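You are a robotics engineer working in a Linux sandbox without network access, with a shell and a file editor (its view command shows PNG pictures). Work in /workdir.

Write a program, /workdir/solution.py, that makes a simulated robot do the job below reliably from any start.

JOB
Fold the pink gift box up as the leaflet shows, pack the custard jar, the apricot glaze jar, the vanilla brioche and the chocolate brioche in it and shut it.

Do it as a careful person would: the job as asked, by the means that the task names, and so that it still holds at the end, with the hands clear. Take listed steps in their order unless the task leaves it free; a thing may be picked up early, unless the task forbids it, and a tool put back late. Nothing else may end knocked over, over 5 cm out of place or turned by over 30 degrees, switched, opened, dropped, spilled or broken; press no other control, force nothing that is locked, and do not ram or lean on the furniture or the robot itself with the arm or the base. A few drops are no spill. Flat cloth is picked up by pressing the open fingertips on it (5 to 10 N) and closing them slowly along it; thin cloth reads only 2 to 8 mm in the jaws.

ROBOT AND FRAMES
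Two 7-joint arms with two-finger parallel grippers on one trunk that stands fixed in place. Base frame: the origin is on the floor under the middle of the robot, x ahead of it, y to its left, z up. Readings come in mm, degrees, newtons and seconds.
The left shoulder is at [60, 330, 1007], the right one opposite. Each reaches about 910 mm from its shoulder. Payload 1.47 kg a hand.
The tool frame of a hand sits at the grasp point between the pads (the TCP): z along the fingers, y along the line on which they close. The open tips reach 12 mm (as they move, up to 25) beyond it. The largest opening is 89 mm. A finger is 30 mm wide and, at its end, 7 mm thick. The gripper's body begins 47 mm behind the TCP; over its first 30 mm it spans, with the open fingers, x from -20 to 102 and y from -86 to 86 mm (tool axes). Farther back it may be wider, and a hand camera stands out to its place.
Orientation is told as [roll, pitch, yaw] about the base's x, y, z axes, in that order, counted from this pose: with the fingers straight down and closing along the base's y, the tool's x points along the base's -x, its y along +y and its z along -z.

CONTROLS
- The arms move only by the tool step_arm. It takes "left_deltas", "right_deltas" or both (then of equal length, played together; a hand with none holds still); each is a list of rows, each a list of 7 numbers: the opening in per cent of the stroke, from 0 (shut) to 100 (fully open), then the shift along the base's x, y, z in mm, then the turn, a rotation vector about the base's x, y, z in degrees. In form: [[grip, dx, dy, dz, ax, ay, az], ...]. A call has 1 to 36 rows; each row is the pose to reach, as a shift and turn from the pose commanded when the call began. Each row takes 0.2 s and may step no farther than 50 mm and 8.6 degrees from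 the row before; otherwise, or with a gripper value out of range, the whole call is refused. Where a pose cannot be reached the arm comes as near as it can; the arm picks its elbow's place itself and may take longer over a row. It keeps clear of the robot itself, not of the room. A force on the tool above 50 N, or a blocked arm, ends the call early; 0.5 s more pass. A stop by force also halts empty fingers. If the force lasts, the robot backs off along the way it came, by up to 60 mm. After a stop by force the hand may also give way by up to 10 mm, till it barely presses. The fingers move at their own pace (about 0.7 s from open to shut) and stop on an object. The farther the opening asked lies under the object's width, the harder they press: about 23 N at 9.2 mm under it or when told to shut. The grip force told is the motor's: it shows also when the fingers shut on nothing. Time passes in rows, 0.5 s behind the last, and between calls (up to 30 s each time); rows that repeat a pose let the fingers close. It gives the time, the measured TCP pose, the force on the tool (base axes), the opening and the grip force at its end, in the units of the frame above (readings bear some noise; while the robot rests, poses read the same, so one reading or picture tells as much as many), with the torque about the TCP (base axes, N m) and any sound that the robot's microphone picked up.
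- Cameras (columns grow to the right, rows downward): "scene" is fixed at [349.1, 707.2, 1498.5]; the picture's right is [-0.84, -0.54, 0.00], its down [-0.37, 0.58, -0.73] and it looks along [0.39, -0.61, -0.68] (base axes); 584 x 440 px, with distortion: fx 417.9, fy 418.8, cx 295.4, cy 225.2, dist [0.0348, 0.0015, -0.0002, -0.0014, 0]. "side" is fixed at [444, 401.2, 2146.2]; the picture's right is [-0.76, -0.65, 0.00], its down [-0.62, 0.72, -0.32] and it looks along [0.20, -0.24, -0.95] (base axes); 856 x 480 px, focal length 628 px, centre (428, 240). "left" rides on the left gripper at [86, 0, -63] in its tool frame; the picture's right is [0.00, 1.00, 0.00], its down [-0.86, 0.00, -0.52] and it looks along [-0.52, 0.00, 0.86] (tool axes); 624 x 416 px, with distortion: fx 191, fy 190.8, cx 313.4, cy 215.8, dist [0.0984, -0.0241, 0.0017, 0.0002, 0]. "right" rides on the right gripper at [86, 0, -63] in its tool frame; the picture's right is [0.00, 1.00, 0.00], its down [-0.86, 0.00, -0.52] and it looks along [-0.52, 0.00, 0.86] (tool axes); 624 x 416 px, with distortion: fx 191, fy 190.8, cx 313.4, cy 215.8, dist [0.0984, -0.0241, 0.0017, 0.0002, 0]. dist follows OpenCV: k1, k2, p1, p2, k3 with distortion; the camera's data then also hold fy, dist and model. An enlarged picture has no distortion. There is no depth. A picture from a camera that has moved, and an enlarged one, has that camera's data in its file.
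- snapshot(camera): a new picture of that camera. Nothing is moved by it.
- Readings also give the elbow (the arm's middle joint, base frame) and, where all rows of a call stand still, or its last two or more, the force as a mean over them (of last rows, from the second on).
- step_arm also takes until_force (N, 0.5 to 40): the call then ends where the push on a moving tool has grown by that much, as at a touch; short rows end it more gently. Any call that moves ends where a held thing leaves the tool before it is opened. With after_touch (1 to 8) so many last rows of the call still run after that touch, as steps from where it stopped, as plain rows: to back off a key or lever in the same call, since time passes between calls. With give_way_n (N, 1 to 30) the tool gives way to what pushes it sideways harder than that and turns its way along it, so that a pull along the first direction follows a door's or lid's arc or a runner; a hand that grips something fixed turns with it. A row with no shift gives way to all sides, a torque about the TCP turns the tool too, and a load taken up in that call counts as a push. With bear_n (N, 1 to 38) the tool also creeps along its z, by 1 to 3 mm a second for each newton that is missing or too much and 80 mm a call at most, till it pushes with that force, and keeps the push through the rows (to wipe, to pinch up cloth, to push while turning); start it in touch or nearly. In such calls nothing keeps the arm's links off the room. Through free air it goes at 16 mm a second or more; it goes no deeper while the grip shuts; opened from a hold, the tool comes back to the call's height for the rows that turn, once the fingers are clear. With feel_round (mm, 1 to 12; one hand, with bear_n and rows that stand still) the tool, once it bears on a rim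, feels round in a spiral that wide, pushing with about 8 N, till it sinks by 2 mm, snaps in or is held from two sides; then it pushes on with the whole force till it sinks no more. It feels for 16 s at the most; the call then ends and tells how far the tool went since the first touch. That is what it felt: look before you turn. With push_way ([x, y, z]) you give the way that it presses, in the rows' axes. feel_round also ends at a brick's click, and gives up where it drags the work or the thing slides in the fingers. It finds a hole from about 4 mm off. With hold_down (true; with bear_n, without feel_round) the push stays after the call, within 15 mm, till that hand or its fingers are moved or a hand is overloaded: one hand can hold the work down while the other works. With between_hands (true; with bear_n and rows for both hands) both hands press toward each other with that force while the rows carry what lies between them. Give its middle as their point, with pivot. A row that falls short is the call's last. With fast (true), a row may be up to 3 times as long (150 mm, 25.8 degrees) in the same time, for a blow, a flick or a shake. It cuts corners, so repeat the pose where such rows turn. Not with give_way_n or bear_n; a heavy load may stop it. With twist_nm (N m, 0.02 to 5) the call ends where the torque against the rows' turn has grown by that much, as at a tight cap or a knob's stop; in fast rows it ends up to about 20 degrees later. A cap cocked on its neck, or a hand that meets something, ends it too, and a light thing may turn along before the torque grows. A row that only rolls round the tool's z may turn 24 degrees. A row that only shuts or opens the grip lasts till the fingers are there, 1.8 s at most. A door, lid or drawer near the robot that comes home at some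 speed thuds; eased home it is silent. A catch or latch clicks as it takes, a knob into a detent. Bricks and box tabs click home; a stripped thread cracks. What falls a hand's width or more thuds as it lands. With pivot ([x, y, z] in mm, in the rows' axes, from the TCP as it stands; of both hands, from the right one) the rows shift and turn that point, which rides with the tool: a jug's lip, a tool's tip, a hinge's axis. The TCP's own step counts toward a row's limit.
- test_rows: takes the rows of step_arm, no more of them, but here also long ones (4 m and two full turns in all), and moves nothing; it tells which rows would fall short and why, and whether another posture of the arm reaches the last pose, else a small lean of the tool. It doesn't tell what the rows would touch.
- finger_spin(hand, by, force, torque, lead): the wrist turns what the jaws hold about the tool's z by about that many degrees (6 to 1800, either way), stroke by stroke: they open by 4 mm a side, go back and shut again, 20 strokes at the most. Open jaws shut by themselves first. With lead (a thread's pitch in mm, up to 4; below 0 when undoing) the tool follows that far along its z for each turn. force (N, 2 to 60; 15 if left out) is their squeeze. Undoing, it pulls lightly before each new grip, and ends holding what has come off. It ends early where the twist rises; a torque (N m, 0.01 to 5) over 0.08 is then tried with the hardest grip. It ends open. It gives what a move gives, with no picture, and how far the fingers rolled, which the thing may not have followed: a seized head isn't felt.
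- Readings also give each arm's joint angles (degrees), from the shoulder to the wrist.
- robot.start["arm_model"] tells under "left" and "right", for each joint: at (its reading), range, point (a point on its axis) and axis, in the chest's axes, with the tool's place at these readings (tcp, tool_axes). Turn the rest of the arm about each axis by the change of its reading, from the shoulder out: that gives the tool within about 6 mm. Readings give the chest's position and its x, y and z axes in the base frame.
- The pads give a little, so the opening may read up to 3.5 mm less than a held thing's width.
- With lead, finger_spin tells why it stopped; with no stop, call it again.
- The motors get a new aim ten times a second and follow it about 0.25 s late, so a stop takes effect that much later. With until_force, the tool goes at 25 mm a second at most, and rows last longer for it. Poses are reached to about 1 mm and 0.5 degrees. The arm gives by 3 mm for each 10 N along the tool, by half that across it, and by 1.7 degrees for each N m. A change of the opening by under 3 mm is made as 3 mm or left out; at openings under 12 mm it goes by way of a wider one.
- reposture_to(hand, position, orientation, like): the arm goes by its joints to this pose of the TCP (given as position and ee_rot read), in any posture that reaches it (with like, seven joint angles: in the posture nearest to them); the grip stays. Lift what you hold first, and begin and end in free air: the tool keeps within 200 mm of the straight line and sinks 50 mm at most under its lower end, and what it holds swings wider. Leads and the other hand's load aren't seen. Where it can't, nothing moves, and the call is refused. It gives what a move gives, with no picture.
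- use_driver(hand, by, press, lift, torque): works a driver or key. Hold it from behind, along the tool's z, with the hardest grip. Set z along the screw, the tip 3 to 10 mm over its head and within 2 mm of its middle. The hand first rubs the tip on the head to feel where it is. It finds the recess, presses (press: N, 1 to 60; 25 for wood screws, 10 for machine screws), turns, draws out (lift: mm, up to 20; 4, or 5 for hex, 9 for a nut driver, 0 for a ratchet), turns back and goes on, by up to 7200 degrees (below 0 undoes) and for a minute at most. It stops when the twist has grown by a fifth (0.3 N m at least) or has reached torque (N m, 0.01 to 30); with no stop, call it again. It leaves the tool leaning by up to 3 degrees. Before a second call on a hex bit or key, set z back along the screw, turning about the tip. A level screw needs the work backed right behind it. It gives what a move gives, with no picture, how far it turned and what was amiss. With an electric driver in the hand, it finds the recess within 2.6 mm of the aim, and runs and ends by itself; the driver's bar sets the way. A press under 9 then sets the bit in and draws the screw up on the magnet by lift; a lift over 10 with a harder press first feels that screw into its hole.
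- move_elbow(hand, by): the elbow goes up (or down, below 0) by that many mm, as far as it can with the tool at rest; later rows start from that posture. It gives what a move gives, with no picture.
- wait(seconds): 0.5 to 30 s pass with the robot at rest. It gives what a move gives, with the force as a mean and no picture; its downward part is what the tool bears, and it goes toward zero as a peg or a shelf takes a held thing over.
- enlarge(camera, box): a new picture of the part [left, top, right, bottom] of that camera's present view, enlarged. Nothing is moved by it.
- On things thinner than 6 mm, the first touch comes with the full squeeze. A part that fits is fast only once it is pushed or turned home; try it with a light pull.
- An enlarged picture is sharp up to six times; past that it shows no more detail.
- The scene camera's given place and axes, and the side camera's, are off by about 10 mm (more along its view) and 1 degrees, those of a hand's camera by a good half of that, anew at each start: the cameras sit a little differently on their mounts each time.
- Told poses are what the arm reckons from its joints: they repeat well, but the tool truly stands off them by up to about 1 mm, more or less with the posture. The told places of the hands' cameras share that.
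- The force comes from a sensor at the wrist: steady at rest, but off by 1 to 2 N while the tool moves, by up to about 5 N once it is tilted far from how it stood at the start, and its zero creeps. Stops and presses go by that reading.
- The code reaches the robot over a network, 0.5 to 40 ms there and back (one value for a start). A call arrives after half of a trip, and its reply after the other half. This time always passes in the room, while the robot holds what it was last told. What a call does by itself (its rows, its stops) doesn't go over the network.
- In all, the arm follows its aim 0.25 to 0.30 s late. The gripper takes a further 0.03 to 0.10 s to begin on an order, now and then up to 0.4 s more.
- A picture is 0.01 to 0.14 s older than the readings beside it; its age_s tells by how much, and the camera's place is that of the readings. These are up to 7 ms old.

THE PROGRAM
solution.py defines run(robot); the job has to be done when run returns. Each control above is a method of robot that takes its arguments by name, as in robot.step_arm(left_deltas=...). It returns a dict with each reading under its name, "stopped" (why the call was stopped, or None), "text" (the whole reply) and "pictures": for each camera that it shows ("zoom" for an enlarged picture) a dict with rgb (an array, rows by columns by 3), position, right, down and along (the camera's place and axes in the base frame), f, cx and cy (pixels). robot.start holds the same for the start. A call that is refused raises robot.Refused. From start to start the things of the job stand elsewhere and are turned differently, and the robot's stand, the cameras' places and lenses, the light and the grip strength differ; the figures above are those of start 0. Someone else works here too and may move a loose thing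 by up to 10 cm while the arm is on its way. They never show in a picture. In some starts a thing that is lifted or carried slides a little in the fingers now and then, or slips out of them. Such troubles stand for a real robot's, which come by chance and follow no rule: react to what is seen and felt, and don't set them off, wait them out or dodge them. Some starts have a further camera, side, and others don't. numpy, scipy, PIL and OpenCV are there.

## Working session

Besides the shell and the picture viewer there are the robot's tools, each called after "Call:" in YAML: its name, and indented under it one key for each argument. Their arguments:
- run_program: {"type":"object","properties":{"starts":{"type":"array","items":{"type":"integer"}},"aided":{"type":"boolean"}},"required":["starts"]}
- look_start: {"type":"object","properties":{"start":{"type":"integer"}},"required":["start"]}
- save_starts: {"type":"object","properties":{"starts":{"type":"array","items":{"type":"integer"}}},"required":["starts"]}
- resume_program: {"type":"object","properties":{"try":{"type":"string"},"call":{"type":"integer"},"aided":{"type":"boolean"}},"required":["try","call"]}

Start 0 reads:
time: 0.0
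left_position: [450.3, 107.2, 1024.2]
left_ee_rot: [0.0, 0.0, 0.1]
left_wrist_force: [0.0, 0.0, 0.0]
left_ft_torque: [0.0, 0.0, 0.0]
left_opening: 88.9
left_gripper_force: 0.1
left_joint angles: [27.4, -5.6, 2.3, 113.7, 0.2, 71.9, -150.4]
left_elbow: [80.0, 317.1, 1304.2]
right_position: [380.0, -264.1, 1083.5]
right_ee_rot: [0.0, -0.1, 0.0]
right_wrist_force: [0.0, 0.0, 0.0]
right_ft_torque: [0.0, 0.0, 0.0]
right_opening: 88.9
right_gripper_force: 0.1
right_joint angles: [73.8, -44.5, -40.5, 123.5, -27.2, 92.8, -139.0]
right_elbow: [44.0, -510.1, 1243.9]
chest position: [-0.1, 0.0, 1007.1]
chest axes: [[1.0, 0.0004, 0.0], [-0.0004, 1.0, 0.0], [0.0, 0.0, 1.0]]
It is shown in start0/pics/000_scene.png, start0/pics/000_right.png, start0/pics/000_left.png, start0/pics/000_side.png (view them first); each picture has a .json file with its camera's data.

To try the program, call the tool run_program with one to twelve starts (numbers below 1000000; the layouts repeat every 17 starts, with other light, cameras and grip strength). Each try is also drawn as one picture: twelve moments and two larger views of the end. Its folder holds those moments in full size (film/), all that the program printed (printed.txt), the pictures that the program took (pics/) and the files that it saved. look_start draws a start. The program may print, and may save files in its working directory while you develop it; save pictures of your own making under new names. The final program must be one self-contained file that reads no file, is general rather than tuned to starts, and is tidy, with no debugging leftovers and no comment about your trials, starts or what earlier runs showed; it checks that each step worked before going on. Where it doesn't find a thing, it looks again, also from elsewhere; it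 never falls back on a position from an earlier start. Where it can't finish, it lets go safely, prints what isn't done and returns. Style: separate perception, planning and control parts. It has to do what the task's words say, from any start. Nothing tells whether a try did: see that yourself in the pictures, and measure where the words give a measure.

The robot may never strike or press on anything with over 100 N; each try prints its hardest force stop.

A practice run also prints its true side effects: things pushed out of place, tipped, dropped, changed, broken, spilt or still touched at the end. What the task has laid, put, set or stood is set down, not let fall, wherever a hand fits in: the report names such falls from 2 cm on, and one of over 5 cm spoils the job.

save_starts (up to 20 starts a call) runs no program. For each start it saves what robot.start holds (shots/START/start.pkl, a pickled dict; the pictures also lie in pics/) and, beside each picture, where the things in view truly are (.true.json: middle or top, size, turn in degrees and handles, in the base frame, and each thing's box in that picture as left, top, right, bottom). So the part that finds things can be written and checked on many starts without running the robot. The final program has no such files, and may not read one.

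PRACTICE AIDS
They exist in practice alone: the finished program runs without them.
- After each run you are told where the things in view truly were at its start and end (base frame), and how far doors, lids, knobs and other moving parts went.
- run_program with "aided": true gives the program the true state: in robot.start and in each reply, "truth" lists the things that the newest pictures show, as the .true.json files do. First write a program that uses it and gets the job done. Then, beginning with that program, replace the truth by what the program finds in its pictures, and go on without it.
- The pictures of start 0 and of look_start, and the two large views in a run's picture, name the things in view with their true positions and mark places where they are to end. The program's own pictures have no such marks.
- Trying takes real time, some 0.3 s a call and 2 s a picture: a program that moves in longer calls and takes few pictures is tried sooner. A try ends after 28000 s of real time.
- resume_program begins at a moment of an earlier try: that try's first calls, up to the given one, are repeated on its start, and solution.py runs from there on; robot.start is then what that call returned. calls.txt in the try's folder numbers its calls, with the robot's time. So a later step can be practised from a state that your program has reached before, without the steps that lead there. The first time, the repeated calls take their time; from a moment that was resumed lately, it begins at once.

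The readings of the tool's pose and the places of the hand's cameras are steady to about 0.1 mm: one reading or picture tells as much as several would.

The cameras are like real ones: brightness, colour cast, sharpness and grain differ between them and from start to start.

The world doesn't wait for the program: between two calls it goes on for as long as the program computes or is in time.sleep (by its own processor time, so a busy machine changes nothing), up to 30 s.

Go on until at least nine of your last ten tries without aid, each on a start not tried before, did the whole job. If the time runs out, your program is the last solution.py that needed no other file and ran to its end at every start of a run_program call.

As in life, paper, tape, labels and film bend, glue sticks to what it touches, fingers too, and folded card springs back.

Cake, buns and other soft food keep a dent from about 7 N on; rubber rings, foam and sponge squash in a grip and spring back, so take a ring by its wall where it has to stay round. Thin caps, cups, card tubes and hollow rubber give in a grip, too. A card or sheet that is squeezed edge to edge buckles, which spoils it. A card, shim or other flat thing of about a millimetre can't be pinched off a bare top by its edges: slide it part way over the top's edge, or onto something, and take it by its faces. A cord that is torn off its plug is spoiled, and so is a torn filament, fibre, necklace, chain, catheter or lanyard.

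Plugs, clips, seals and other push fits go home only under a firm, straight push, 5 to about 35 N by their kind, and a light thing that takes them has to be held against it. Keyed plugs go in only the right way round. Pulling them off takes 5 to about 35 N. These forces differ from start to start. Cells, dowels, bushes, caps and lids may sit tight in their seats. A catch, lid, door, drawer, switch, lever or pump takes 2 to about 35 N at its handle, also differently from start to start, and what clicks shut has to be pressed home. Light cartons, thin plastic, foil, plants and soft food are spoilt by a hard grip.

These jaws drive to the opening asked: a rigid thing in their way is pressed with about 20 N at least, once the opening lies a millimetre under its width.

```bash
cd /workdir; ls -laR . | head -50; nproc; free -g; python3 -c "import numpy, scipy, cv2, PIL; print(numpy.__version__, scipy.__version__, cv2.__version__, PIL.__version__)"; cat start0/pics/*.json
```

```text
.:
total 16
drwxr-xr-x  4 agent agent 4096 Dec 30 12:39 .
drwxr-xr-x 22 root  root  4096 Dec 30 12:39 ..
drwxr-xr-x  2 agent agent 4096 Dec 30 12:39 pics
drwxr-xr-x  3 agent agent 4096 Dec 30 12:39 start0

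./pics:
total 8
drwxr-xr-x 2 agent agent 4096 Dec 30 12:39 .
drwxr-xr-x 4 agent agent 4096 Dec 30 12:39 ..

./start0:
total 12
drwxr-xr-x 3 agent agent 4096 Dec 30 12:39 .
drwxr-xr-x 4 agent agent 4096 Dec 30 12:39 ..
drwxr-xr-x 2 agent agent 4096 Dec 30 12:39 pics

./start0/pics:
total 1580
drwxr-xr-x 2 agent agent   4096 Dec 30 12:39 .
drwxr-xr-x 3 agent agent   4096 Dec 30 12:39 ..
-rw-r--r-- 1 agent agent    269 Jan  1  1970 000_left.json
-rw-r--r-- 1 agent agent 356909 Jan  1  1970 000_left.png
-rw-r--r-- 1 agent agent    272 Jan  1  1970 000_right.json
-rw-r--r-- 1 agent agent 380717 Jan  1  1970 000_right.png
-rw-r--r-- 1 agent agent    276 Jan  1  1970 000_scene.json
-rw-r--r-- 1 agent agent 308438 Jan  1  1970 000_scene.png
-rw-r--r-- 1 agent agent    196 Jan  1  1970 000_side.json
-rw-r--r-- 1 agent agent 536777 Jan  1  1970 000_side.png
2
               total        used        free      shared  buff/cache   available
Mem:               3           0           3           0           0           3
Swap:              0           0           0
2.3.5 1.16.1 4.12.0 12.3.0
{"position": [364.1, 106.7, 1087.5], "right": [-0.0005, 1.0, 0.0004], "down": [0.855, 0.0002, 0.5185], "along": [0.5186, 0.0006, -0.855], "f": 191.0, "cx": 313.4, "cy": 215.8, "fy": 190.8, "dist": [0.0984, -0.0241, 0.0017, 0.0002, 0], "model": "radial", "age_s": 0.036}{"position": [293.8, -264.7, 1146.8], "right": [0.0004, 1.0, 0.0001], "down": [0.8543, -0.0004, 0.5198], "along": [0.5198, -0.0001, -0.8543], "f": 191.0, "cx": 313.4, "cy": 215.8, "fy": 190.8, "dist": [0.0984, -0.0241, 0.0017, 0.0002, 0], "model": "radial", "age_s": 0.04}{"position": [349.1, 707.2, 1498.5], "right": [-0.8427, -0.5384, 0.0], "down": [-0.3687, 0.5771, -0.7287], "along": [0.3924, -0.6141, -0.6848], "f": 417.9, "cx": 295.4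, "cy": 225.2, "fy": 418.8, "dist": [0.0348, 0.0015, -0.0002, -0.0014, 0], "model": "radial", "age_s": 0.105}{"position": [444.0, 401.2, 2146.2], "right": [-0.7606, -0.6492, 0.0], "down": [-0.6161, 0.7219, -0.3152], "along": [0.2046, -0.2398, -0.949], "f": 628.5, "cx": 428.0, "cy": 240.0, "age_s": 0.046}
```

View /workdir/start0/pics/000_scene.png

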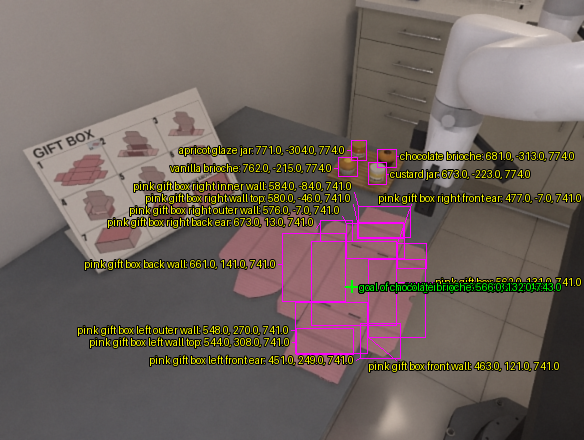

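View /workdir/start0/pics/000_side.png

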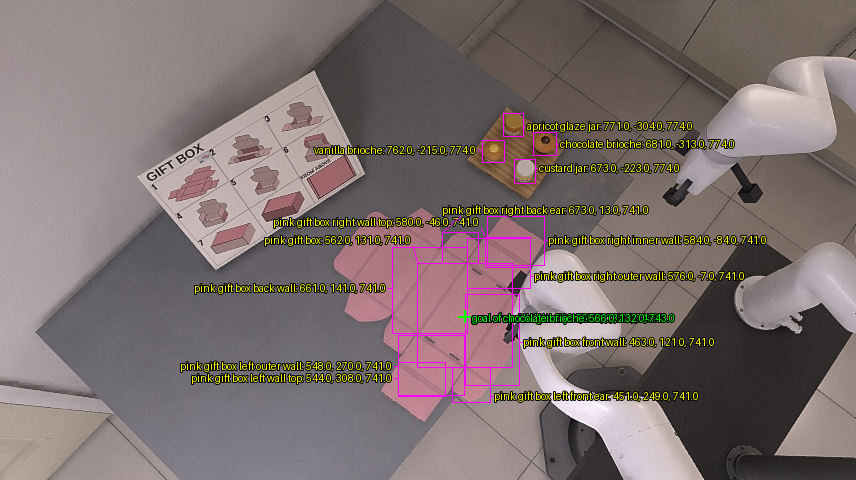

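View /workdir/start0/pics/000_left.png

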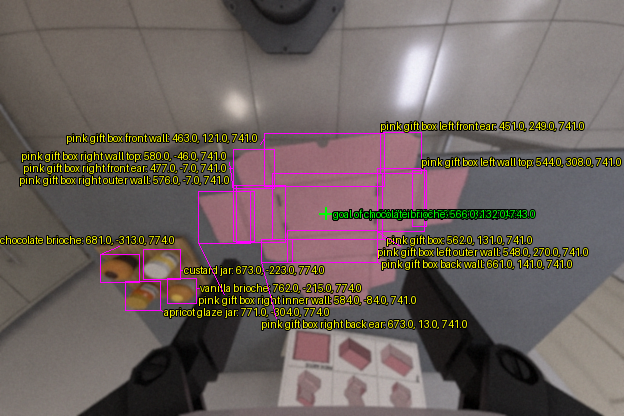

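View /workdir/start0/pics/000_right.png

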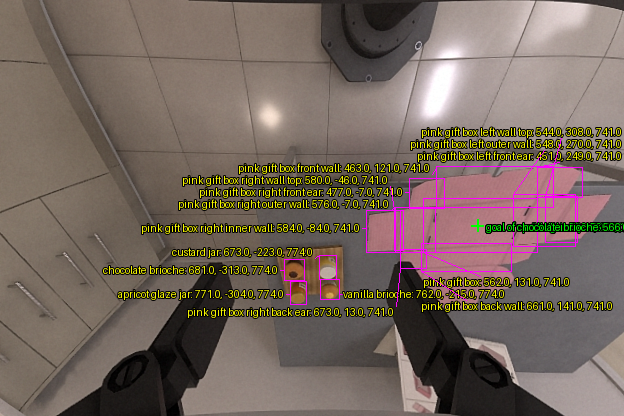

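Call:
save_starts:
  starts: [0,1,2,3,4,5,6,7,8,9,10,11,12,13,14,15,16]

```text
shots/0: start.pkl, pics/000_scene.true.json, pics/000_right.true.json, pics/000_left.true.json, pics/000_side.true.json
shots/1: start.pkl, pics/000_scene.true.json, pics/000_right.true.json, pics/000_left.true.json, pics/000_side.true.json
shots/2: start.pkl, pics/000_scene.true.json, pics/000_right.true.json, pics/000_left.true.json, pics/000_side.true.json
shots/3: start.pkl, pics/000_scene.true.json, pics/000_right.true.json, pics/000_left.true.json, pics/000_side.true.json
shots/4: start.pkl, pics/000_scene.true.json, pics/000_right.true.json, pics/000_left.true.json, pics/000_side.true.json
shots/5: start.pkl, pics/000_scene.true.json, pics/000_right.true.json, pics/000_left.true.json, pics/000_side.true.json
shots/6: start.pkl, pics/000_scene.true.json, pics/000_right.true.json, pics/000_left.true.json, pics/000_side.true.json
shots/7: start.pkl, pics/000_scene.true.json, pics/000_right.true.json, pics/000_left.true.json, pics/000_side.true.json
shots/8: start.pkl, pics/000_scene.true.json, pics/000_right.true.json, pics/000_left.true.json, pics/000_side.true.json
shots/9: start.pkl, pics/000_scene.true.json, pics/000_right.true.json, pics/000_left.true.json, pics/000_side.true.json
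shots/10: start.pkl, pics/000_scene.true.json, pics/000_right.true.json, pics/000_left.true.json, pics/000_side.true.json
shots/11: start.pkl, pics/000_scene.true.json, pics/000_right.true.json, pics/000_left.true.json, pics/000_side.true.json
shots/12: start.pkl, pics/000_scene.true.json, pics/000_right.true.json, pics/000_left.true.json, pics/000_side.true.json
shots/13: start.pkl, pics/000_scene.true.json, pics/000_right.true.json, pics/000_left.true.json, pics/000_side.true.json
shots/14: start.pkl, pics/000_scene.true.json, pics/000_right.true.json, pics/000_left.true.json, pics/000_side.true.json
shots/15: start.pkl, pics/000_scene.true.json, pics/000_right.true.json, pics/000_left.true.json, pics/000_side.true.json
shots/16: start.pkl, pics/000_scene.true.json, pics/000_right.true.json, pics/000_left.true.json, pics/000_side.true.json
```

```bash
cd /workdir; ls shots/0 shots/0/pics; for f in shots/0/pics/*.true.json; do echo $f; cat $f; echo; done; python3 -c "
import pickle
s=pickle.load(open('shots/0/start.pkl','rb'))
for k,v in s.items():
    if k=='pictures':
        for c,p in v.items(): print(c,{a:(b if a!='rgb' else b.shape) for a,b in p.items()})
    else: print(k,repr(v))
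"
```

```text
shots/0:
pics
start.pkl

shots/0/pics:
000_left.json
000_left.png
000_left.true.json
000_right.json
000_right.png
000_right.true.json
000_scene.json
000_scene.png
000_scene.true.json
000_side.json
000_side.png
000_side.true.json
shots/0/pics/000_left.true.json
{"time_s": 0.0, "things": [{"name": "pink gift box", "centre": [562.0, 131.0, 741.0], "size": [206.0, 128.0, 3.0], "yaw": -84.0, "tilt": 0, "foot_top_z": [740.0, 743.0], "box": [272, 173, 382, 239]}, {"name": "custard jar", "centre": [673.0, -223.0, 774.0], "size": [45.0, 45.0, 44.0], "yaw": -175.0, "tilt": 0, "foot_top_z": [752.0, 796.0], "box": [143, 249, 180, 279]}, {"name": "pink gift box inside", "top": [566.0, 132.0, 743.0], "size": [162.0, 101.0], "yaw": -84.0}, {"name": "apricot glaze jar", "centre": [771.0, -304.0, 774.0], "size": [45.0, 45.0, 44.0], "yaw": -175.0, "tilt": 0, "foot_top_z": [752.0, 796.0], "box": [125, 281, 160, 310]}, {"name": "vanilla brioche", "centre": [762.0, -215.0, 774.0], "size": [54.0, 54.0, 44.0], "yaw": 5.0, "tilt": 0, "foot_top_z": [752.0, 796.0], "box": [167, 278, 196, 303]}, {"name": "chocolate brioche", "centre": [681.0, -313.0, 774.0], "size": [54.0, 54.0, 44.0], "yaw": 5.0, "tilt": 0, "foot_top_z": [752.0, 796.0], "box": [100, 254, 139, 282]}, {"name": "pink gift box front wall", "centre": [463.0, 121.0, 741.0], "moves": "turns", "axis": [-0.1, 0.99, 0.0], "pivot": [498.0, 125.0, 741.0], "now": 0.0, "shut_open": [90.0, 0.0], "box": [264, 133, 384, 186]}, {"name": "pink gift box right front ear", "centre": [477.0, -7.0, 741.0], "handles": [[484.0, -29.0, 741.0]], "moves": "turns", "axis": [-0.99, -0.1, 0.0], "pivot": [472.0, 22.0, 741.0], "now": 0.0, "shut_open": [90.0, 0.0], "box": [233, 149, 274, 188]}, {"name": "pink gift box left front ear", "centre": [451.0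, 249.0, 741.0], "handles": [[453.0, 273.0, 741.0]], "moves": "turns", "axis": [0.99, 0.1, 0.0], "pivot": [452.0, 221.0, 741.0], "now": -0.0, "shut_open": [90.0, 0.0], "box": [380, 132, 421, 173]}, {"name": "pink gift box right outer wall", "centre": [576.0, -7.0, 741.0], "moves": "turns", "axis": [-0.99, -0.1, 0.0], "pivot": [573.0, 29.0, 741.0], "now": 0.0, "shut_open": [90.0, 0.0], "box": [236, 185, 285, 242]}, {"name": "pink gift box left outer wall", "centre": [548.0, 270.0, 741.0], "moves": "turns", "axis": [0.99, 0.1, 0.0], "pivot": [552.0, 234.0, 741.0], "now": 0.0, "shut_open": [90.0, 0.0], "box": [377, 168, 424, 231]}, {"name": "pink gift box right wall top", "centre": [580.0, -46.0, 741.0], "moves": "turns", "axis": [-0.99, -0.1, 0.0], "pivot": [580.0, -42.0, 741.0], "now": 0.0, "shut_open": [90.0, 0.0], "box": [233, 191, 254, 241]}, {"name": "pink gift box back wall", "centre": [661.0, 141.0, 741.0], "moves": "turns", "axis": [0.1, -0.99, 0.0], "pivot": [626.0, 138.0, 741.0], "now": -0.0, "shut_open": [90.0, 0.0], "box": [287, 230, 377, 262]}, {"name": "pink gift box left wall top", "centre": [544.0, 308.0, 741.0], "moves": "turns", "axis": [0.99, 0.1, 0.0], "pivot": [544.0, 305.0, 741.0], "now": 0.0, "shut_open": [90.0, 0.0], "box": [412, 170, 426, 226]}, {"name": "pink gift box right inner wall", "centre": [584.0, -84.0, 741.0], "handles": [[587.0, -111.0, 741.0]], "moves": "turns", "axis": [-0.99, -0.1, 0.0], "pivot": [580.0, -49.0, 741.0], "now": 0.0, "shut_open": [90.0, 0.0], "box": [198, 191, 250, 243]}, {"name": "pink gift box right back ear", "centre": [673.0, 13.0, 741.0], "handles": [[671.0, -10.0, 741.0]], "moves": "turns", "axis": [-0.99, -0.1, 0.0], "pivot": [672.0, 42.0, 741.0], "now": 0.0, "shut_open": [90.0, 0.0], "box": [261, 239, 292, 262]}]}
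shots/0/pics/000_right.true.json
{"time_s": 0.0, "things": [{"name": "pink gift box", "centre": [562.0, 131.0, 741.0], "size": [206.0, 128.0, 3.0], "yaw": -84.0, "tilt": 0, "foot_top_z": [740.0, 743.0], "box": [423, 198, 537, 252]}, {"name": "custard jar", "centre": [673.0, -223.0, 774.0], "size": [45.0, 45.0, 44.0], "yaw": -175.0, "tilt": 0, "foot_top_z": [752.0, 796.0], "box": [319, 255, 336, 279]}, {"name": "pink gift box inside", "top": [566.0, 132.0, 743.0], "size": [162.0, 101.0], "yaw": -84.0}, {"name": "apricot glaze jar", "centre": [771.0, -304.0, 774.0], "size": [45.0, 45.0, 44.0], "yaw": -175.0, "tilt": 0, "foot_top_z": [752.0, 796.0], "box": [290, 281, 306, 304]}, {"name": "vanilla brioche", "centre": [762.0, -215.0, 774.0], "size": [54.0, 54.0, 44.0], "yaw": 5.0, "tilt": 0, "foot_top_z": [752.0, 796.0], "box": [320, 279, 339, 299]}, {"name": "chocolate brioche", "centre": [681.0, -313.0, 774.0], "size": [54.0, 54.0, 44.0], "yaw": 5.0, "tilt": 0, "foot_top_z": [752.0, 796.0], "box": [284, 259, 304, 280]}, {"name": "pink gift box front wall", "centre": [463.0, 121.0, 741.0], "moves": "turns", "axis": [-0.1, 0.99, 0.0], "pivot": [498.0, 125.0, 741.0], "now": 0.0, "shut_open": [90.0, 0.0], "box": [436, 166, 553, 207]}, {"name": "pink gift box right front ear", "centre": [477.0, -7.0, 741.0], "handles": [[484.0, -29.0, 741.0]], "moves": "turns", "axis": [-0.99, -0.1, 0.0], "pivot": [472.0, 22.0, 741.0], "now": 0.0, "shut_open": [90.0, 0.0], "box": [409, 178, 444, 208]}, {"name": "pink gift box left front ear", "centre": [451.0, 249.0, 741.0], "handles": [[453.0, 273.0, 741.0]], "moves": "turns", "axis": [0.99, 0.1, 0.0], "pivot": [452.0, 221.0, 741.0], "now": -0.0, "shut_open": [90.0, 0.0], "box": [537, 167, 582, 197]}, {"name": "pink gift box right outer wall",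 "centre": [576.0, -7.0, 741.0], "moves": "turns", "axis": [-0.99, -0.1, 0.0], "pivot": [573.0, 29.0, 741.0], "now": 0.0, "shut_open": [90.0, 0.0], "box": [395, 207, 435, 252]}, {"name": "pink gift box left outer wall", "centre": [548.0, 270.0, 741.0], "moves": "turns", "axis": [0.99, 0.1, 0.0], "pivot": [552.0, 234.0, 741.0], "now": 0.0, "shut_open": [90.0, 0.0], "box": [513, 194, 575, 246]}, {"name": "pink gift box right wall top", "centre": [580.0, -46.0, 741.0], "moves": "turns", "axis": [-0.99, -0.1, 0.0], "pivot": [580.0, -42.0, 741.0], "now": 0.0, "shut_open": [90.0, 0.0], "box": [394, 210, 403, 250]}, {"name": "pink gift box back wall", "centre": [661.0, 141.0, 741.0], "moves": "turns", "axis": [0.1, -0.99, 0.0], "pivot": [626.0, 138.0, 741.0], "now": -0.0, "shut_open": [90.0, 0.0], "box": [421, 243, 511, 271]}, {"name": "pink gift box left wall top", "centre": [544.0, 308.0, 741.0], "moves": "turns", "axis": [0.99, 0.1, 0.0], "pivot": [544.0, 305.0, 741.0], "now": 0.0, "shut_open": [90.0, 0.0], "box": [545, 196, 577, 242]}, {"name": "pink gift box right inner wall", "centre": [584.0, -84.0, 741.0], "handles": [[587.0, -111.0, 741.0]], "moves": "turns", "axis": [-0.99, -0.1, 0.0], "pivot": [580.0, -49.0, 741.0], "now": 0.0, "shut_open": [90.0, 0.0], "box": [366, 210, 400, 252]}, {"name": "pink gift box right back ear", "centre": [673.0, 13.0, 741.0], "handles": [[671.0, -10.0, 741.0]], "moves": "turns", "axis": [-0.99, -0.1, 0.0], "pivot": [672.0, 42.0, 741.0], "now": 0.0, "shut_open": [90.0, 0.0], "box": [400, 249, 426, 268]}]}
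shots/0/pics/000_scene.true.json
{"time_s": 0.0, "things": [{"name": "pink gift box", "centre": [562.0, 131.0, 741.0], "size": [206.0, 128.0, 3.0], "yaw": -84.0, "tilt": 0, "foot_top_z": [740.0, 743.0], "box": [311, 241, 396, 325]}, {"name": "custard jar", "centre": [673.0, -223.0, 774.0], "size": [45.0, 45.0, 44.0], "yaw": -175.0, "tilt": 0, "foot_top_z": [752.0, 796.0], "box": [368, 162, 386, 184]}, {"name": "pink gift box inside", "top": [566.0, 132.0, 743.0], "size": [162.0, 101.0], "yaw": -84.0}, {"name": "apricot glaze jar", "centre": [771.0, -304.0, 774.0], "size": [45.0, 45.0, 44.0], "yaw": -175.0, "tilt": 0, "foot_top_z": [752.0, 796.0], "box": [351, 140, 366, 160]}, {"name": "vanilla brioche", "centre": [762.0, -215.0, 774.0], "size": [54.0, 54.0, 44.0], "yaw": 5.0, "tilt": 0, "foot_top_z": [752.0, 796.0], "box": [338, 157, 357, 176]}, {"name": "chocolate brioche", "centre": [681.0, -313.0, 774.0], "size": [54.0, 54.0, 44.0], "yaw": 5.0, "tilt": 0, "foot_top_z": [752.0, 796.0], "box": [377, 149, 396, 167]}, {"name": "pink gift box front wall", "centre": [463.0, 121.0, 741.0], "moves": "turns", "axis": [-0.1, 0.99, 0.0], "pivot": [498.0, 125.0, 741.0], "now": 0.0, "shut_open": [90.0, 0.0], "box": [368, 259, 425, 337]}, {"name": "pink gift box right front ear", "centre": [477.0, -7.0, 741.0], "handles": [[484.0, -29.0, 741.0]], "moves": "turns", "axis": [-0.99, -0.1, 0.0], "pivot": [472.0, 22.0, 741.0], "now": 0.0, "shut_open": [90.0, 0.0], "box": [397, 243, 426, 268]}, {"name": "pink gift box left front ear", "centre": [451.0, 249.0, 741.0], "handles": [[453.0, 273.0, 741.0]], "moves": "turns", "axis": [0.99, 0.1, 0.0], "pivot": [452.0, 221.0, 741.0], "now": -0.0, "shut_open": [90.0, 0.0], "box": [360, 323, 400, 358]}, {"name": "pink gift box right outer wall",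 "centre": [576.0, -7.0, 741.0], "moves": "turns", "axis": [-0.99, -0.1, 0.0], "pivot": [573.0, 29.0, 741.0], "now": 0.0, "shut_open": [90.0, 0.0], "box": [346, 223, 404, 258]}, {"name": "pink gift box left outer wall", "centre": [548.0, 270.0, 741.0], "moves": "turns", "axis": [0.99, 0.1, 0.0], "pivot": [552.0, 234.0, 741.0], "now": 0.0, "shut_open": [90.0, 0.0], "box": [295, 302, 367, 353]}, {"name": "pink gift box right wall top", "centre": [580.0, -46.0, 741.0], "moves": "turns", "axis": [-0.99, -0.1, 0.0], "pivot": [580.0, -42.0, 741.0], "now": 0.0, "shut_open": [90.0, 0.0], "box": [357, 222, 403, 238]}, {"name": "pink gift box back wall", "centre": [661.0, 141.0, 741.0], "moves": "turns", "axis": [0.1, -0.99, 0.0], "pivot": [626.0, 138.0, 741.0], "now": -0.0, "shut_open": [90.0, 0.0], "box": [282, 233, 345, 301]}, {"name": "pink gift box left wall top", "centre": [544.0, 308.0, 741.0], "moves": "turns", "axis": [0.99, 0.1, 0.0], "pivot": [544.0, 305.0, 741.0], "now": 0.0, "shut_open": [90.0, 0.0], "box": [296, 328, 353, 354]}, {"name": "pink gift box right inner wall", "centre": [584.0, -84.0, 741.0], "handles": [[587.0, -111.0, 741.0]], "moves": "turns", "axis": [-0.99, -0.1, 0.0], "pivot": [580.0, -49.0, 741.0], "now": 0.0, "shut_open": [90.0, 0.0], "box": [358, 206, 410, 237]}, {"name": "pink gift box right back ear", "centre": [673.0, 13.0, 741.0], "handles": [[671.0, -10.0, 741.0]], "moves": "turns", "axis": [-0.99, -0.1, 0.0], "pivot": [672.0, 42.0, 741.0], "now": 0.0, "shut_open": [90.0, 0.0], "box": [320, 220, 352, 241]}]}
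shots/0/pics/000_side.true.json
{"time_s": 0.0, "things": [{"name": "pink gift box", "centre": [562.0, 131.0, 741.0], "size": [206.0, 128.0, 3.0], "yaw": -84.0, "tilt": 0, "foot_top_z": [740.0, 743.0], "box": [417, 263, 512, 367]}, {"name": "custard jar", "centre": [673.0, -223.0, 774.0], "size": [45.0, 45.0, 44.0], "yaw": -175.0, "tilt": 0, "foot_top_z": [752.0, 796.0], "box": [514, 159, 535, 183]}, {"name": "pink gift box inside", "top": [566.0, 132.0, 743.0], "size": [162.0, 101.0], "yaw": -84.0}, {"name": "apricot glaze jar", "centre": [771.0, -304.0, 774.0], "size": [45.0, 45.0, 44.0], "yaw": -175.0, "tilt": 0, "foot_top_z": [752.0, 796.0], "box": [503, 113, 523, 136]}, {"name": "vanilla brioche", "centre": [762.0, -215.0, 774.0], "size": [54.0, 54.0, 44.0], "yaw": 5.0, "tilt": 0, "foot_top_z": [752.0, 796.0], "box": [482, 140, 504, 162]}, {"name": "chocolate brioche", "centre": [681.0, -313.0, 774.0], "size": [54.0, 54.0, 44.0], "yaw": 5.0, "tilt": 0, "foot_top_z": [752.0, 796.0], "box": [533, 132, 556, 155]}, {"name": "pink gift box front wall", "centre": [463.0, 121.0, 741.0], "moves": "turns", "axis": [-0.1, 0.99, 0.0], "pivot": [498.0, 125.0, 741.0], "now": 0.0, "shut_open": [90.0, 0.0], "box": [465, 294, 519, 385]}, {"name": "pink gift box right front ear", "centre": [477.0, -7.0, 741.0], "handles": [[484.0, -29.0, 741.0]], "moves": "turns", "axis": [-0.99, -0.1, 0.0], "pivot": [472.0, 22.0, 741.0], "now": 0.0, "shut_open": [90.0, 0.0]}, {"name": "pink gift box left front ear", "centre": [451.0, 249.0, 741.0], "handles": [[453.0, 273.0, 741.0]], "moves": "turns", "axis": [0.99, 0.1, 0.0], "pivot": [452.0, 221.0, 741.0], "now": -0.0, "shut_open": [90.0, 0.0], "box": [452, 367, 490, 402]}, {"name": "pink gift box right outer wall", "centre": [576.0, -7.0, 741.0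], "moves": "turns", "axis": [-0.99, -0.1, 0.0], "pivot": [573.0, 29.0, 741.0], "now": 0.0, "shut_open": [90.0, 0.0], "box": [467, 238, 530, 288]}, {"name": "pink gift box left outer wall", "centre": [548.0, 270.0, 741.0], "moves": "turns", "axis": [0.99, 0.1, 0.0], "pivot": [552.0, 234.0, 741.0], "now": 0.0, "shut_open": [90.0, 0.0], "box": [398, 335, 464, 395]}, {"name": "pink gift box right wall top", "centre": [580.0, -46.0, 741.0], "moves": "turns", "axis": [-0.99, -0.1, 0.0], "pivot": [580.0, -42.0, 741.0], "now": 0.0, "shut_open": [90.0, 0.0], "box": [485, 237, 530, 267]}, {"name": "pink gift box back wall", "centre": [661.0, 141.0, 741.0], "moves": "turns", "axis": [0.1, -0.99, 0.0], "pivot": [626.0, 138.0, 741.0], "now": -0.0, "shut_open": [90.0, 0.0], "box": [392, 247, 467, 333]}, {"name": "pink gift box left wall top", "centre": [544.0, 308.0, 741.0], "moves": "turns", "axis": [0.99, 0.1, 0.0], "pivot": [544.0, 305.0, 741.0], "now": 0.0, "shut_open": [90.0, 0.0], "box": [398, 362, 445, 396]}, {"name": "pink gift box right inner wall", "centre": [584.0, -84.0, 741.0], "handles": [[587.0, -111.0, 741.0]], "moves": "turns", "axis": [-0.99, -0.1, 0.0], "pivot": [580.0, -49.0, 741.0], "now": 0.0, "shut_open": [90.0, 0.0], "box": [487, 216, 544, 265]}, {"name": "pink gift box right back ear", "centre": [673.0, 13.0, 741.0], "handles": [[671.0, -10.0, 741.0]], "moves": "turns", "axis": [-0.99, -0.1, 0.0], "pivot": [672.0, 42.0, 741.0], "now": 0.0, "shut_open": [90.0, 0.0], "box": [442, 232, 478, 263]}]}
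stopped None
text 'time: 0.0\nleft_position: [450.3, 107.2, 1024.2]\nleft_ee_rot: [0.0, 0.0, 0.1]\nleft_wrist_force: [0.0, 0.0, 0.0]\nleft_ft_torque: [0.0, 0.0, 0.0]\nleft_opening: 88.9\nleft_gripper_force: 0.1\nleft_joint angles: [27.4, -5.6, 2.3, 113.7, 0.2, 71.9, -150.4]\nleft_elbow: [80.0, 317.1, 1304.2]\nright_position: [380.0, -264.1, 1083.5]\nright_ee_rot: [0.0, -0.1, 0.0]\nright_wrist_force: [0.0, 0.0, 0.0]\nright_ft_torque: [0.0, 0.0, 0.0]\nright_opening: 88.9\nright_gripper_force: 0.1\nright_joint angles: [73.8, -44.5, -40.5, 123.5, -27.2, 92.8, -139.0]\nright_elbow: [44.0, -510.1, 1243.9]\nchest position: [-0.1, 0.0, 1007.1]\nchest axes: [[1.0, 0.0004, 0.0], [-0.0004, 1.0, 0.0], [0.0, 0.0, 1.0]]'
time 0.0
left_position [450.3, 107.2, 1024.2]
left_ee_rot [0.0, 0.0, 0.1]
left_wrist_force [0.0, 0.0, 0.0]
left_ft_torque [0.0, 0.0, 0.0]
left_opening 88.9
left_gripper_force 0.1
left_joint angles [27.4, -5.6, 2.3, 113.7, 0.2, 71.9, -150.4]
left_elbow [80.0, 317.1, 1304.2]
right_position [380.0, -264.1, 1083.5]
right_ee_rot [0.0, -0.1, 0.0]
right_wrist_force [0.0, 0.0, 0.0]
right_ft_torque [0.0, 0.0, 0.0]
right_opening 88.9
right_gripper_force 0.1
right_joint angles [73.8, -44.5, -40.5, 123.5, -27.2, 92.8, -139.0]
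right_elbow [44.0, -510.1, 1243.9]
chest position [-0.1, 0.0, 1007.1]
chest axes [[1.0, 0.0004, 0.0], [-0.0004, 1.0, 0.0], [0.0, 0.0, 1.0]]
scene {'position': array([ 349.1,  707.2, 1498.5]), 'right': array([-0.8427, -0.5384,  0.    ]), 'down': array([-0.3687,  0.5771, -0.7287]), 'along': array([ 0.3924, -0.6141, -0.6848]), 'f': 417.9, 'cx': 295.4, 'cy': 225.2, 'fy': 418.8, 'dist': array([ 0.0348,  0.0015, -0.0002, -0.0014,  0.    ]), 'model': 'radial', 'age_s': 0.105, 'rgb': (440, 584, 3)}
right {'position': array([ 293.8, -264.7, 1146.8]), 'right': array([4.e-04, 1.e+00, 1.e-04]), 'down': array([ 8.543e-01, -4.000e-04,  5.198e-01]), 'along': array([ 5.198e-01, -1.000e-04, -8.543e-01]), 'f': 191.0, 'cx': 313.4, 'cy': 215.8, 'fy': 190.8, 'dist': array([ 0.0984, -0.0241,  0.0017,  0.0002,  0.    ]), 'model': 'radial', 'age_s': 0.04, 'rgb': (416, 624, 3)}
left {'position': array([ 364.1,  106.7, 1087.5]), 'right': array([-5.e-04,  1.e+00,  4.e-04]), 'down': array([8.550e-01, 2.000e-04, 5.185e-01]), 'along': array([ 5.186e-01,  6.000e-04, -8.550e-01]), 'f': 191.0, 'cx': 313.4, 'cy': 215.8, 'fy': 190.8, 'dist': array([ 0.0984, -0.0241,  0.0017,  0.0002,  0.    ]), 'model': 'radial', 'age_s': 0.036, 'rgb': (416, 624, 3)}
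side {'position': array([ 444. ,  401.2, 2146.2]), 'right': array([-0.7606, -0.6492,  0.    ]), 'down': array([-0.6161,  0.7219, -0.3152]), 'along': array([ 0.2046, -0.2398, -0.949 ]), 'f': 628.5, 'cx': 428.0, 'cy': 240.0, 'age_s': 0.046, 'rgb': (480, 856, 3)}
arm_model {'left': {'at': [27.37, -5.59, 2.27, 113.68, 0.19, 71.88, -150.4], 'range': [[-175.0, 175.0], [-116.0, 118.0], [-175.0, 175.0], [-3.0, 181.0], [-175.0, 175.0], [-95.0, 178.0], [-175.0, 175.0]], 'point': [[60.0, 330.0, 0.0], [60.0, 330.0, 0.0], [34.6, 343.1, 291.6], [80.0, 317.3, 296.7], [384.0, 144.5, 264.0], [384.0, 144.5, 264.0], [450.2, 107.1, 167.0]], 'axis': [[0.0, 0.0, -1.0], [0.4598, 0.888, 0.0], [0.0865, -0.0448, -0.9952], [0.4944, 0.8692, 0.0039], [-0.8269, 0.4689, 0.3106], [0.4935, 0.8698, 0.0007], [-0.0007, -0.0004, 1.0]], 'slides': [False, False, False, False, False, False, False], 'tcp': [450.3, 107.1, 17.2], 'tool_axes': [[-1.0, -0.0005, -0.0007], [-0.0005, 1.0, 0.0004], [0.0007, 0.0004, -1.0]]}, 'right': {'at': [73.83, -44.53, -40.52, 123.54, -27.21, 92.8, -139.0], 'range': [[-175.0, 175.0], [-116.0, 118.0], [-175.0, 175.0], [-3.0, 181.0], [-175.0, 175.0], [-95.0, 178.0], [-175.0, 175.0]], 'point': [[60.0, -330.0, 0.0], [60.0, -330.0, 0.0], [2.8, -527.3, 208.9], [43.4, -509.5, 236.9], [322.2, -314.1, 323.0], [322.2, -314.1, 323.0], [379.8, -264.2, 226.1]], 'axis': [[0.0, 0.0, 1.0], [-0.9604, 0.2786, 0.0], [-0.1953, -0.6735, 0.7129], [-0.6011, 0.6566, 0.4556], [0.7538, 0.6551, 0.0504], [-0.6559, 0.7548, -0.0013], [0.002, 0.0001, -1.0]], 'slides': [False, False, False, False, False, False, False], 'tcp': [380.1, -264.2, 76.3], 'tool_axes': [[-1.0, 0.0002, -0.002], [0.0002, 1.0, 0.0001], [0.002, 0.0001, -1.0]]}}
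```

```bash
cd /workdir; cat > /tmp/s.py <<'E'
import json,glob,pickle
for s in range(17):
    th={}
    for f in glob.glob(f'shots/{s}/pics/*.true.json'):
        for t in json.load(open(f))['things']:
            th[t['name']]=t
    st=pickle.load(open(f'shots/{s}/start.pkl','rb'))
    print('==',s, list(st['pictures']), st['left_position'], st['right_position'], st['chest position'], st['pictures']['scene']['position'])
    for n,t in th.items():
        if 'pivot' in t: continue
        print('   ',n,t.get('centre',t.get('top')),t['size'],t['yaw'],t.get('foot_top_z'))
    print('   ', [n[14:] for n,t in th.items() if 'pivot' in t].__len__())
E
python3 /tmp/s.py
```

```text
== 0 ['scene', 'right', 'left', 'side'] [450.3, 107.2, 1024.2] [380.0, -264.1, 1083.5] [-0.1, 0.0, 1007.1] [ 349.1  707.2 1498.5]
    pink gift box [562.0, 131.0, 741.0] [206.0, 128.0, 3.0] -84.0 [740.0, 743.0]
    custard jar [673.0, -223.0, 774.0] [45.0, 45.0, 44.0] -175.0 [752.0, 796.0]
    pink gift box inside [566.0, 132.0, 743.0] [162.0, 101.0] -84.0 None
    apricot glaze jar [771.0, -304.0, 774.0] [45.0, 45.0, 44.0] -175.0 [752.0, 796.0]
    vanilla brioche [762.0, -215.0, 774.0] [54.0, 54.0, 44.0] 5.0 [752.0, 796.0]
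    chocolate brioche [681.0, -313.0, 774.0] [54.0, 54.0, 44.0] 5.0 [752.0, 796.0]
    10
== 1 ['scene', 'right', 'left', 'side'] [433.6, 161.2, 1017.3] [411.9, -211.1, 1083.4] [-0.1, -0.0, 1007.1] [ 429.1  814.1 1449.2]
    pink gift box [588.0, 241.0, 741.0] [206.0, 128.0, 3.0] -142.0 [740.0, 743.0]
    custard jar [520.0, -201.0, 774.0] [45.0, 45.0, 44.0] -140.0 [752.0, 796.0]
    pink gift box inside [591.0, 238.0, 743.0] [162.0, 101.0] -142.0 None
    apricot glaze jar [647.0, -213.0, 774.0] [45.0, 45.0, 44.0] -140.0 [752.0, 796.0]
    vanilla brioche [589.0, -144.0, 774.0] [54.0, 54.0, 44.0] 40.0 [752.0, 796.0]
    chocolate brioche [577.0, -271.0, 774.0] [54.0, 54.0, 44.0] 40.0 [752.0, 796.0]
    small serving board [583.0, -207.0, 746.0] [180.0, 180.0, 12.0] -140.0 [740.0, 752.0]
    9
== 2 ['scene', 'right', 'left', 'side'] [565.7, 229.0, 981.3] [439.0, -147.2, 1011.6] [0.0, -0.0, 1006.9] [ 410.2  903.  1335.4]
    pink gift box [510.0, 241.0, 741.0] [206.0, 128.0, 3.0] -106.0 [740.0, 743.0]
    custard jar [641.0, -63.0, 774.0] [45.0, 45.0, 44.0] 93.0 [752.0, 796.0]
    pink gift box inside [514.0, 240.0, 743.0] [162.0, 101.0] -106.0 None
    apricot glaze jar [556.0, -158.0, 774.0] [45.0, 45.0, 44.0] 93.0 [752.0, 796.0]
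    vanilla brioche [646.0, -153.0, 774.0] [54.0, 54.0, 44.0] -87.0 [752.0, 796.0]
    chocolate brioche [551.0, -69.0, 774.0] [54.0, 54.0, 44.0] -87.0 [752.0, 796.0]
    10
== 3 ['scene', 'right', 'left', 'side'] [424.6, 184.3, 1051.5] [451.4, -101.9, 1053.3] [-0.2, -0.0, 1007.0] [ 404.6 1145.2 1677.2]
    pink gift box [534.0, 247.0, 741.0] [206.0, 128.0, 3.0] -75.0 [740.0, 743.0]
    custard jar [516.0, -78.0, 774.0] [45.0, 45.0, 44.0] -164.0 [752.0, 796.0]
    pink gift box inside [537.0, 248.0, 743.0] [162.0, 101.0] -75.0 None
    apricot glaze jar [627.0, -139.0, 774.0] [45.0, 45.0, 44.0] -164.0 [752.0, 796.0]
    vanilla brioche [602.0, -52.0, 774.0] [54.0, 54.0, 44.0] 16.0 [752.0, 796.0]
    chocolate brioche [541.0, -164.0, 774.0] [54.0, 54.0, 44.0] 16.0 [752.0, 796.0]
    small serving board [571.0, -108.0, 746.0] [180.0, 180.0, 12.0] -164.0 [740.0, 752.0]
    9
== 4 ['scene', 'right', 'left', 'side'] [383.2, 258.6, 1068.4] [475.4, -119.5, 1052.0] [-0.0, 0.1, 1007.0] [ 503.3 1035.2 1836.9]
    pink gift box [569.0, 332.0, 741.0] [206.0, 128.0, 3.0] -64.0 [740.0, 743.0]
    custard jar [574.0, -136.0, 774.0] [45.0, 45.0, 44.0] 47.0 [752.0, 796.0]
    pink gift box inside [572.0, 333.0, 743.0] [162.0, 101.0] -64.0 None
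    apricot glaze jar [447.0, -139.0, 774.0] [45.0, 45.0, 44.0] 47.0 [752.0, 796.0]
    vanilla brioche [512.0, -201.0, 774.0] [54.0, 54.0, 44.0] -133.0 [752.0, 796.0]
    chocolate brioche [509.0, -74.0, 774.0] [54.0, 54.0, 44.0] -133.0 [752.0, 796.0]
    small serving board [511.0, -137.0, 746.0] [180.0, 180.0, 12.0] 47.0 [740.0, 752.0]
    9
== 5 ['scene', 'right', 'left', 'side'] [422.6, 186.7, 1055.8] [483.1, -290.8, 1021.0] [0.0, -0.0, 1006.9] [ 393.1  801.2 1418.6]
    pink gift box [575.0, 218.0, 741.0] [206.0, 128.0, 3.0] -77.0 [740.0, 743.0]
    custard jar [618.0, -290.0, 774.0] [45.0, 45.0, 44.0] -47.0 [752.0, 796.0]
    pink gift box inside [579.0, 219.0, 743.0] [162.0, 101.0] -77.0 None
    apricot glaze jar [623.0, -163.0, 774.0] [45.0, 45.0, 44.0] -47.0 [752.0, 796.0]
    vanilla brioche [557.0, -224.0, 774.0] [54.0, 54.0, 44.0] 133.0 [752.0, 796.0]
    chocolate brioche [684.0, -229.0, 774.0] [54.0, 54.0, 44.0] 133.0 [752.0, 796.0]
    small serving board [621.0, -227.0, 746.0] [180.0, 180.0, 12.0] -47.0 [740.0, 752.0]
    9
== 6 ['scene', 'right', 'left', 'side'] [390.2, 33.6, 1083.1] [460.4, -475.2, 991.8] [-0.0, 0.2, 1006.9] [ 178.5  588.9 1457.2]
    pink gift box [511.0, 21.0, 741.0] [206.0, 128.0, 3.0] -59.0 [740.0, 743.0]
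    custard jar [476.0, -360.0, 774.0] [45.0, 45.0, 44.0] 6.0 [752.0, 796.0]
    pink gift box inside [514.0, 23.0, 743.0] [162.0, 101.0] -59.0 None
    apricot glaze jar [377.0, -280.0, 774.0] [45.0, 45.0, 44.0] 6.0 [752.0, 796.0]
    vanilla brioche [386.0, -369.0, 774.0] [54.0, 54.0, 44.0] -174.0 [752.0, 796.0]
    chocolate brioche [467.0, -270.0, 774.0] [54.0, 54.0, 44.0] -174.0 [752.0, 796.0]
    small serving board [426.0, -320.0, 746.0] [180.0, 180.0, 12.0] 6.0 [740.0, 752.0]
    9
== 7 ['scene', 'right', 'left', 'side'] [461.2, 42.9, 981.7] [506.5, -377.5, 981.3] [0.1, 0.0, 1007.0] [ -92.4 1321.6 1707.7]
    pink gift box [467.0, 119.0, 741.0] [206.0, 128.0, 3.0] -60.0 [740.0, 743.0]
    custard jar [463.0, -233.0, 774.0] [45.0, 45.0, 44.0] 173.0 [752.0, 796.0]
    pink gift box inside [470.0, 121.0, 743.0] [162.0, 101.0] -60.0 None
    apricot glaze jar [541.0, -333.0, 774.0] [45.0, 45.0, 44.0] 173.0 [752.0, 796.0]
    vanilla brioche [552.0, -244.0, 774.0] [54.0, 54.0, 44.0] -7.0 [752.0, 796.0]
    chocolate brioche [452.0, -323.0, 774.0] [54.0, 54.0, 44.0] -7.0 [752.0, 796.0]
    small serving board [502.0, -283.0, 746.0] [180.0, 180.0, 12.0] 173.0 [740.0, 752.0]
    9
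== 8 ['scene', 'right', 'left', 'side'] [438.1, 148.9, 1000.4] [447.5, -274.9, 989.0] [0.1, -0.1, 1007.1] [ 321.   708.1 1920.3]
    pink gift box [523.0, 218.0, 741.0] [206.0, 128.0, 3.0] -128.0 [740.0, 743.0]
    custard jar [641.0, -337.0, 774.0] [45.0, 45.0, 44.0] -53.0 [752.0, 796.0]
    pink gift box inside [526.0, 215.0, 743.0] [162.0, 101.0] -128.0 None
    apricot glaze jar [658.0, -211.0, 774.0] [45.0, 45.0, 44.0] -53.0 [752.0, 796.0]
    vanilla brioche [587.0, -266.0, 774.0] [54.0, 54.0, 44.0] 127.0 [752.0, 796.0]
    chocolate brioche [713.0, -282.0, 774.0] [54.0, 54.0, 44.0] 127.0 [752.0, 796.0]
    small serving board [650.0, -274.0, 746.0] [180.0, 180.0, 12.0] -53.0 [740.0, 752.0]
    9
== 9 ['scene', 'right', 'left', 'side'] [411.3, 299.1, 1048.4] [454.6, -84.0, 1022.0] [0.1, 0.1, 1006.9] [ 652.2 -580.7 1493.9]
    pink gift box [594.0, 304.0, 741.0] [206.0, 128.0, 3.0] -72.0 [740.0, 743.0]
    custard jar [617.0, -63.0, 774.0] [45.0, 45.0, 44.0] 69.0 [752.0, 796.0]
    pink gift box inside [598.0, 305.0, 743.0] [162.0, 101.0] -72.0 None
    apricot glaze jar [500.0, -115.0, 774.0] [45.0, 45.0, 44.0] 69.0 [752.0, 796.0]
    vanilla brioche [584.0, -147.0, 774.0] [54.0, 54.0, 44.0] -111.0 [752.0, 796.0]
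    chocolate brioche [533.0, -31.0, 774.0] [54.0, 54.0, 44.0] -111.0 [752.0, 796.0]
    small serving board [559.0, -89.0, 746.0] [180.0, 180.0, 12.0] 69.0 [740.0, 752.0]
    9
== 10 ['scene', 'right', 'left', 'side'] [388.5, 49.5, 1050.8] [378.3, -265.8, 1064.2] [0.0, -0.0, 1006.9] [ 277.3  727.4 1368.3]
    pink gift box [525.0, 111.0, 741.0] [206.0, 128.0, 3.0] -113.0 [740.0, 743.0]
    custard jar [576.0, -208.0, 774.0] [45.0, 45.0, 44.0] 122.0 [752.0, 796.0]
    pink gift box inside [529.0, 109.0, 743.0] [162.0, 101.0] -113.0 None
    apricot glaze jar [547.0, -332.0, 774.0] [45.0, 45.0, 44.0] 122.0 [752.0, 796.0]
    vanilla brioche [623.0, -284.0, 774.0] [54.0, 54.0, 44.0] -58.0 [752.0, 796.0]
    chocolate brioche [499.0, -255.0, 774.0] [54.0, 54.0, 44.0] -58.0 [752.0, 796.0]
    small serving board [561.0, -270.0, 746.0] [180.0, 180.0, 12.0] 122.0 [740.0, 752.0]
    9
== 11 ['scene', 'right', 'left', 'side'] [411.8, 211.9, 1077.0] [479.8, -631.7, 1013.3] [-0.0, 0.0, 1006.8] [ 134.4 -617.6 1656.6]
    pink gift box [550.0, 340.0, 741.0] [206.0, 128.0, 3.0] -107.0 [740.0, 743.0]
    custard jar [769.0, -93.0, 774.0] [45.0, 45.0, 44.0] 61.0 [752.0, 796.0]
    pink gift box inside [554.0, 339.0, 743.0] [162.0, 101.0] -107.0 None
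    apricot glaze jar [647.0, -128.0, 774.0] [45.0, 45.0, 44.0] 61.0 [752.0, 796.0]
    vanilla brioche [725.0, -172.0, 774.0] [54.0, 54.0, 44.0] -119.0 [752.0, 796.0]
    chocolate brioche [691.0, -50.0, 774.0] [54.0, 54.0, 44.0] -119.0 [752.0, 796.0]
    9
== 12 ['scene', 'right', 'left', 'side'] [409.2, 216.3, 1082.8] [477.2, -117.8, 1047.5] [0.1, -0.1, 1007.1] [ 183.4  782.7 1528.9]
    pink gift box [475.0, 268.0, 741.0] [206.0, 128.0, 3.0] -102.0 [740.0, 743.0]
    custard jar [445.0, -73.0, 774.0] [45.0, 45.0, 44.0] 171.0 [752.0, 796.0]
    pink gift box inside [479.0, 267.0, 743.0] [162.0, 101.0] -102.0 None
    apricot glaze jar [520.0, -175.0, 774.0] [45.0, 45.0, 44.0] 171.0 [752.0, 796.0]
    vanilla brioche [534.0, -86.0, 774.0] [54.0, 54.0, 44.0] -9.0 [752.0, 796.0]
    chocolate brioche [431.0, -162.0, 774.0] [54.0, 54.0, 44.0] -9.0 [752.0, 796.0]
    small serving board [483.0, -124.0, 746.0] [180.0, 180.0, 12.0] 171.0 [740.0, 752.0]
    9
== 13 ['scene', 'right', 'left', 'side'] [399.9, 286.8, 1045.1] [446.8, -120.6, 1038.3] [-0.2, 0.2, 1006.8] [ 289.5  681.  1573.4]
    pink gift box [526.0, 304.0, 741.0] [206.0, 128.0, 3.0] -103.0 [740.0, 743.0]
    custard jar [689.0, -92.0, 774.0] [45.0, 45.0, 44.0] 33.0 [752.0, 796.0]
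    pink gift box inside [530.0, 303.0, 743.0] [162.0, 101.0] -103.0 None
    apricot glaze jar [565.0, -65.0, 774.0] [45.0, 45.0, 44.0] 33.0 [752.0, 796.0]
    vanilla brioche [613.0, -141.0, 774.0] [54.0, 54.0, 44.0] -147.0 [752.0, 796.0]
    chocolate brioche [640.0, -16.0, 774.0] [54.0, 54.0, 44.0] -147.0 [752.0, 796.0]
    small serving board [627.0, -79.0, 746.0] [180.0, 180.0, 12.0] 33.0 [740.0, 752.0]
    9
== 14 ['scene', 'right', 'left', 'side'] [415.1, 205.8, 1077.3] [451.6, -666.5, 1022.9] [-0.1, -0.0, 1007.1] [ 469.1 1165.3 1637.9]
    pink gift box [520.0, 262.0, 741.0] [206.0, 128.0, 3.0] -74.0 [740.0, 743.0]
    custard jar [646.0, -121.0, 774.0] [45.0, 45.0, 44.0] 79.0 [752.0, 796.0]
    pink gift box inside [523.0, 263.0, 743.0] [162.0, 101.0] -74.0 None
    apricot glaze jar [541.0, -192.0, 774.0] [45.0, 45.0, 44.0] 79.0 [752.0, 796.0]
    vanilla brioche [629.0, -209.0, 774.0] [54.0, 54.0, 44.0] -101.0 [752.0, 796.0]
    chocolate brioche [558.0, -104.0, 774.0] [54.0, 54.0, 44.0] -101.0 [752.0, 796.0]
    10
== 15 ['scene', 'right', 'left', 'side'] [443.2, 132.4, 1057.5] [411.8, -210.4, 1046.0] [-0.0, 0.1, 1007.0] [ 469.4 -464.9 1627. ]
    pink gift box [552.0, 134.0, 741.0] [206.0, 128.0, 3.0] -116.0 [740.0, 743.0]
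    custard jar [660.0, -205.0, 774.0] [45.0, 45.0, 44.0] -165.0 [752.0, 796.0]
    pink gift box inside [555.0, 133.0, 743.0] [162.0, 101.0] -116.0 None
    apricot glaze jar [770.0, -268.0, 774.0] [45.0, 45.0, 44.0] -165.0 [752.0, 796.0]
    vanilla brioche [747.0, -181.0, 774.0] [54.0, 54.0, 44.0] 15.0 [752.0, 796.0]
    chocolate brioche [683.0, -292.0, 774.0] [54.0, 54.0, 44.0] 15.0 [752.0, 796.0]
    10
== 16 ['scene', 'right', 'left', 'side'] [407.2, 218.9, 1083.8] [511.2, -96.2, 992.8] [-0.1, 0.0, 1007.0] [ 314.7 -589.8 1889.7]
    pink gift box [447.0, 350.0, 741.0] [206.0, 128.0, 3.0] -92.0 [740.0, 743.0]
    custard jar [576.0, -79.0, 774.0] [45.0, 45.0, 44.0] 143.0 [752.0, 796.0]
    pink gift box inside [451.0, 350.0, 743.0] [162.0, 101.0] -92.0 None
    apricot glaze jar [593.0, -206.0, 774.0] [45.0, 45.0, 44.0] 143.0 [752.0, 796.0]
    vanilla brioche [647.0, -134.0, 774.0] [54.0, 54.0, 44.0] -37.0 [752.0, 796.0]
    chocolate brioche [521.0, -151.0, 774.0] [54.0, 54.0, 44.0] -37.0 [752.0, 796.0]
    small serving board [584.0, -143.0, 746.0] [180.0, 180.0, 12.0] 143.0 [740.0, 752.0]
    9
```

```bash
cd /workdir; mkdir -p view; python3 -c "
from PIL import Image
import glob
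ims=[Image.open(f'shots/{s}/pics/000_scene.png').convert('RGB') for s in range(17)]
print([i.size for i in ims])
W,H=584,440
for k in range(2):
    m=Image.new('RGB',(W*3,H*3))
    for i,im in enumerate(ims[k*9:k*9+9]): m.paste(im.resize((W,H)),((i%3)*W,(i//3)*H))
    m.save(f'view/scenes{k}.png')
"
```

```text
[(584, 440), (584, 440), (584, 440), (584, 440), (584, 440), (584, 440), (584, 440), (584, 440), (584, 440), (584, 440), (584, 440), (584, 440), (584, 440), (584, 440), (584, 440), (584, 440), (584, 440)]
```

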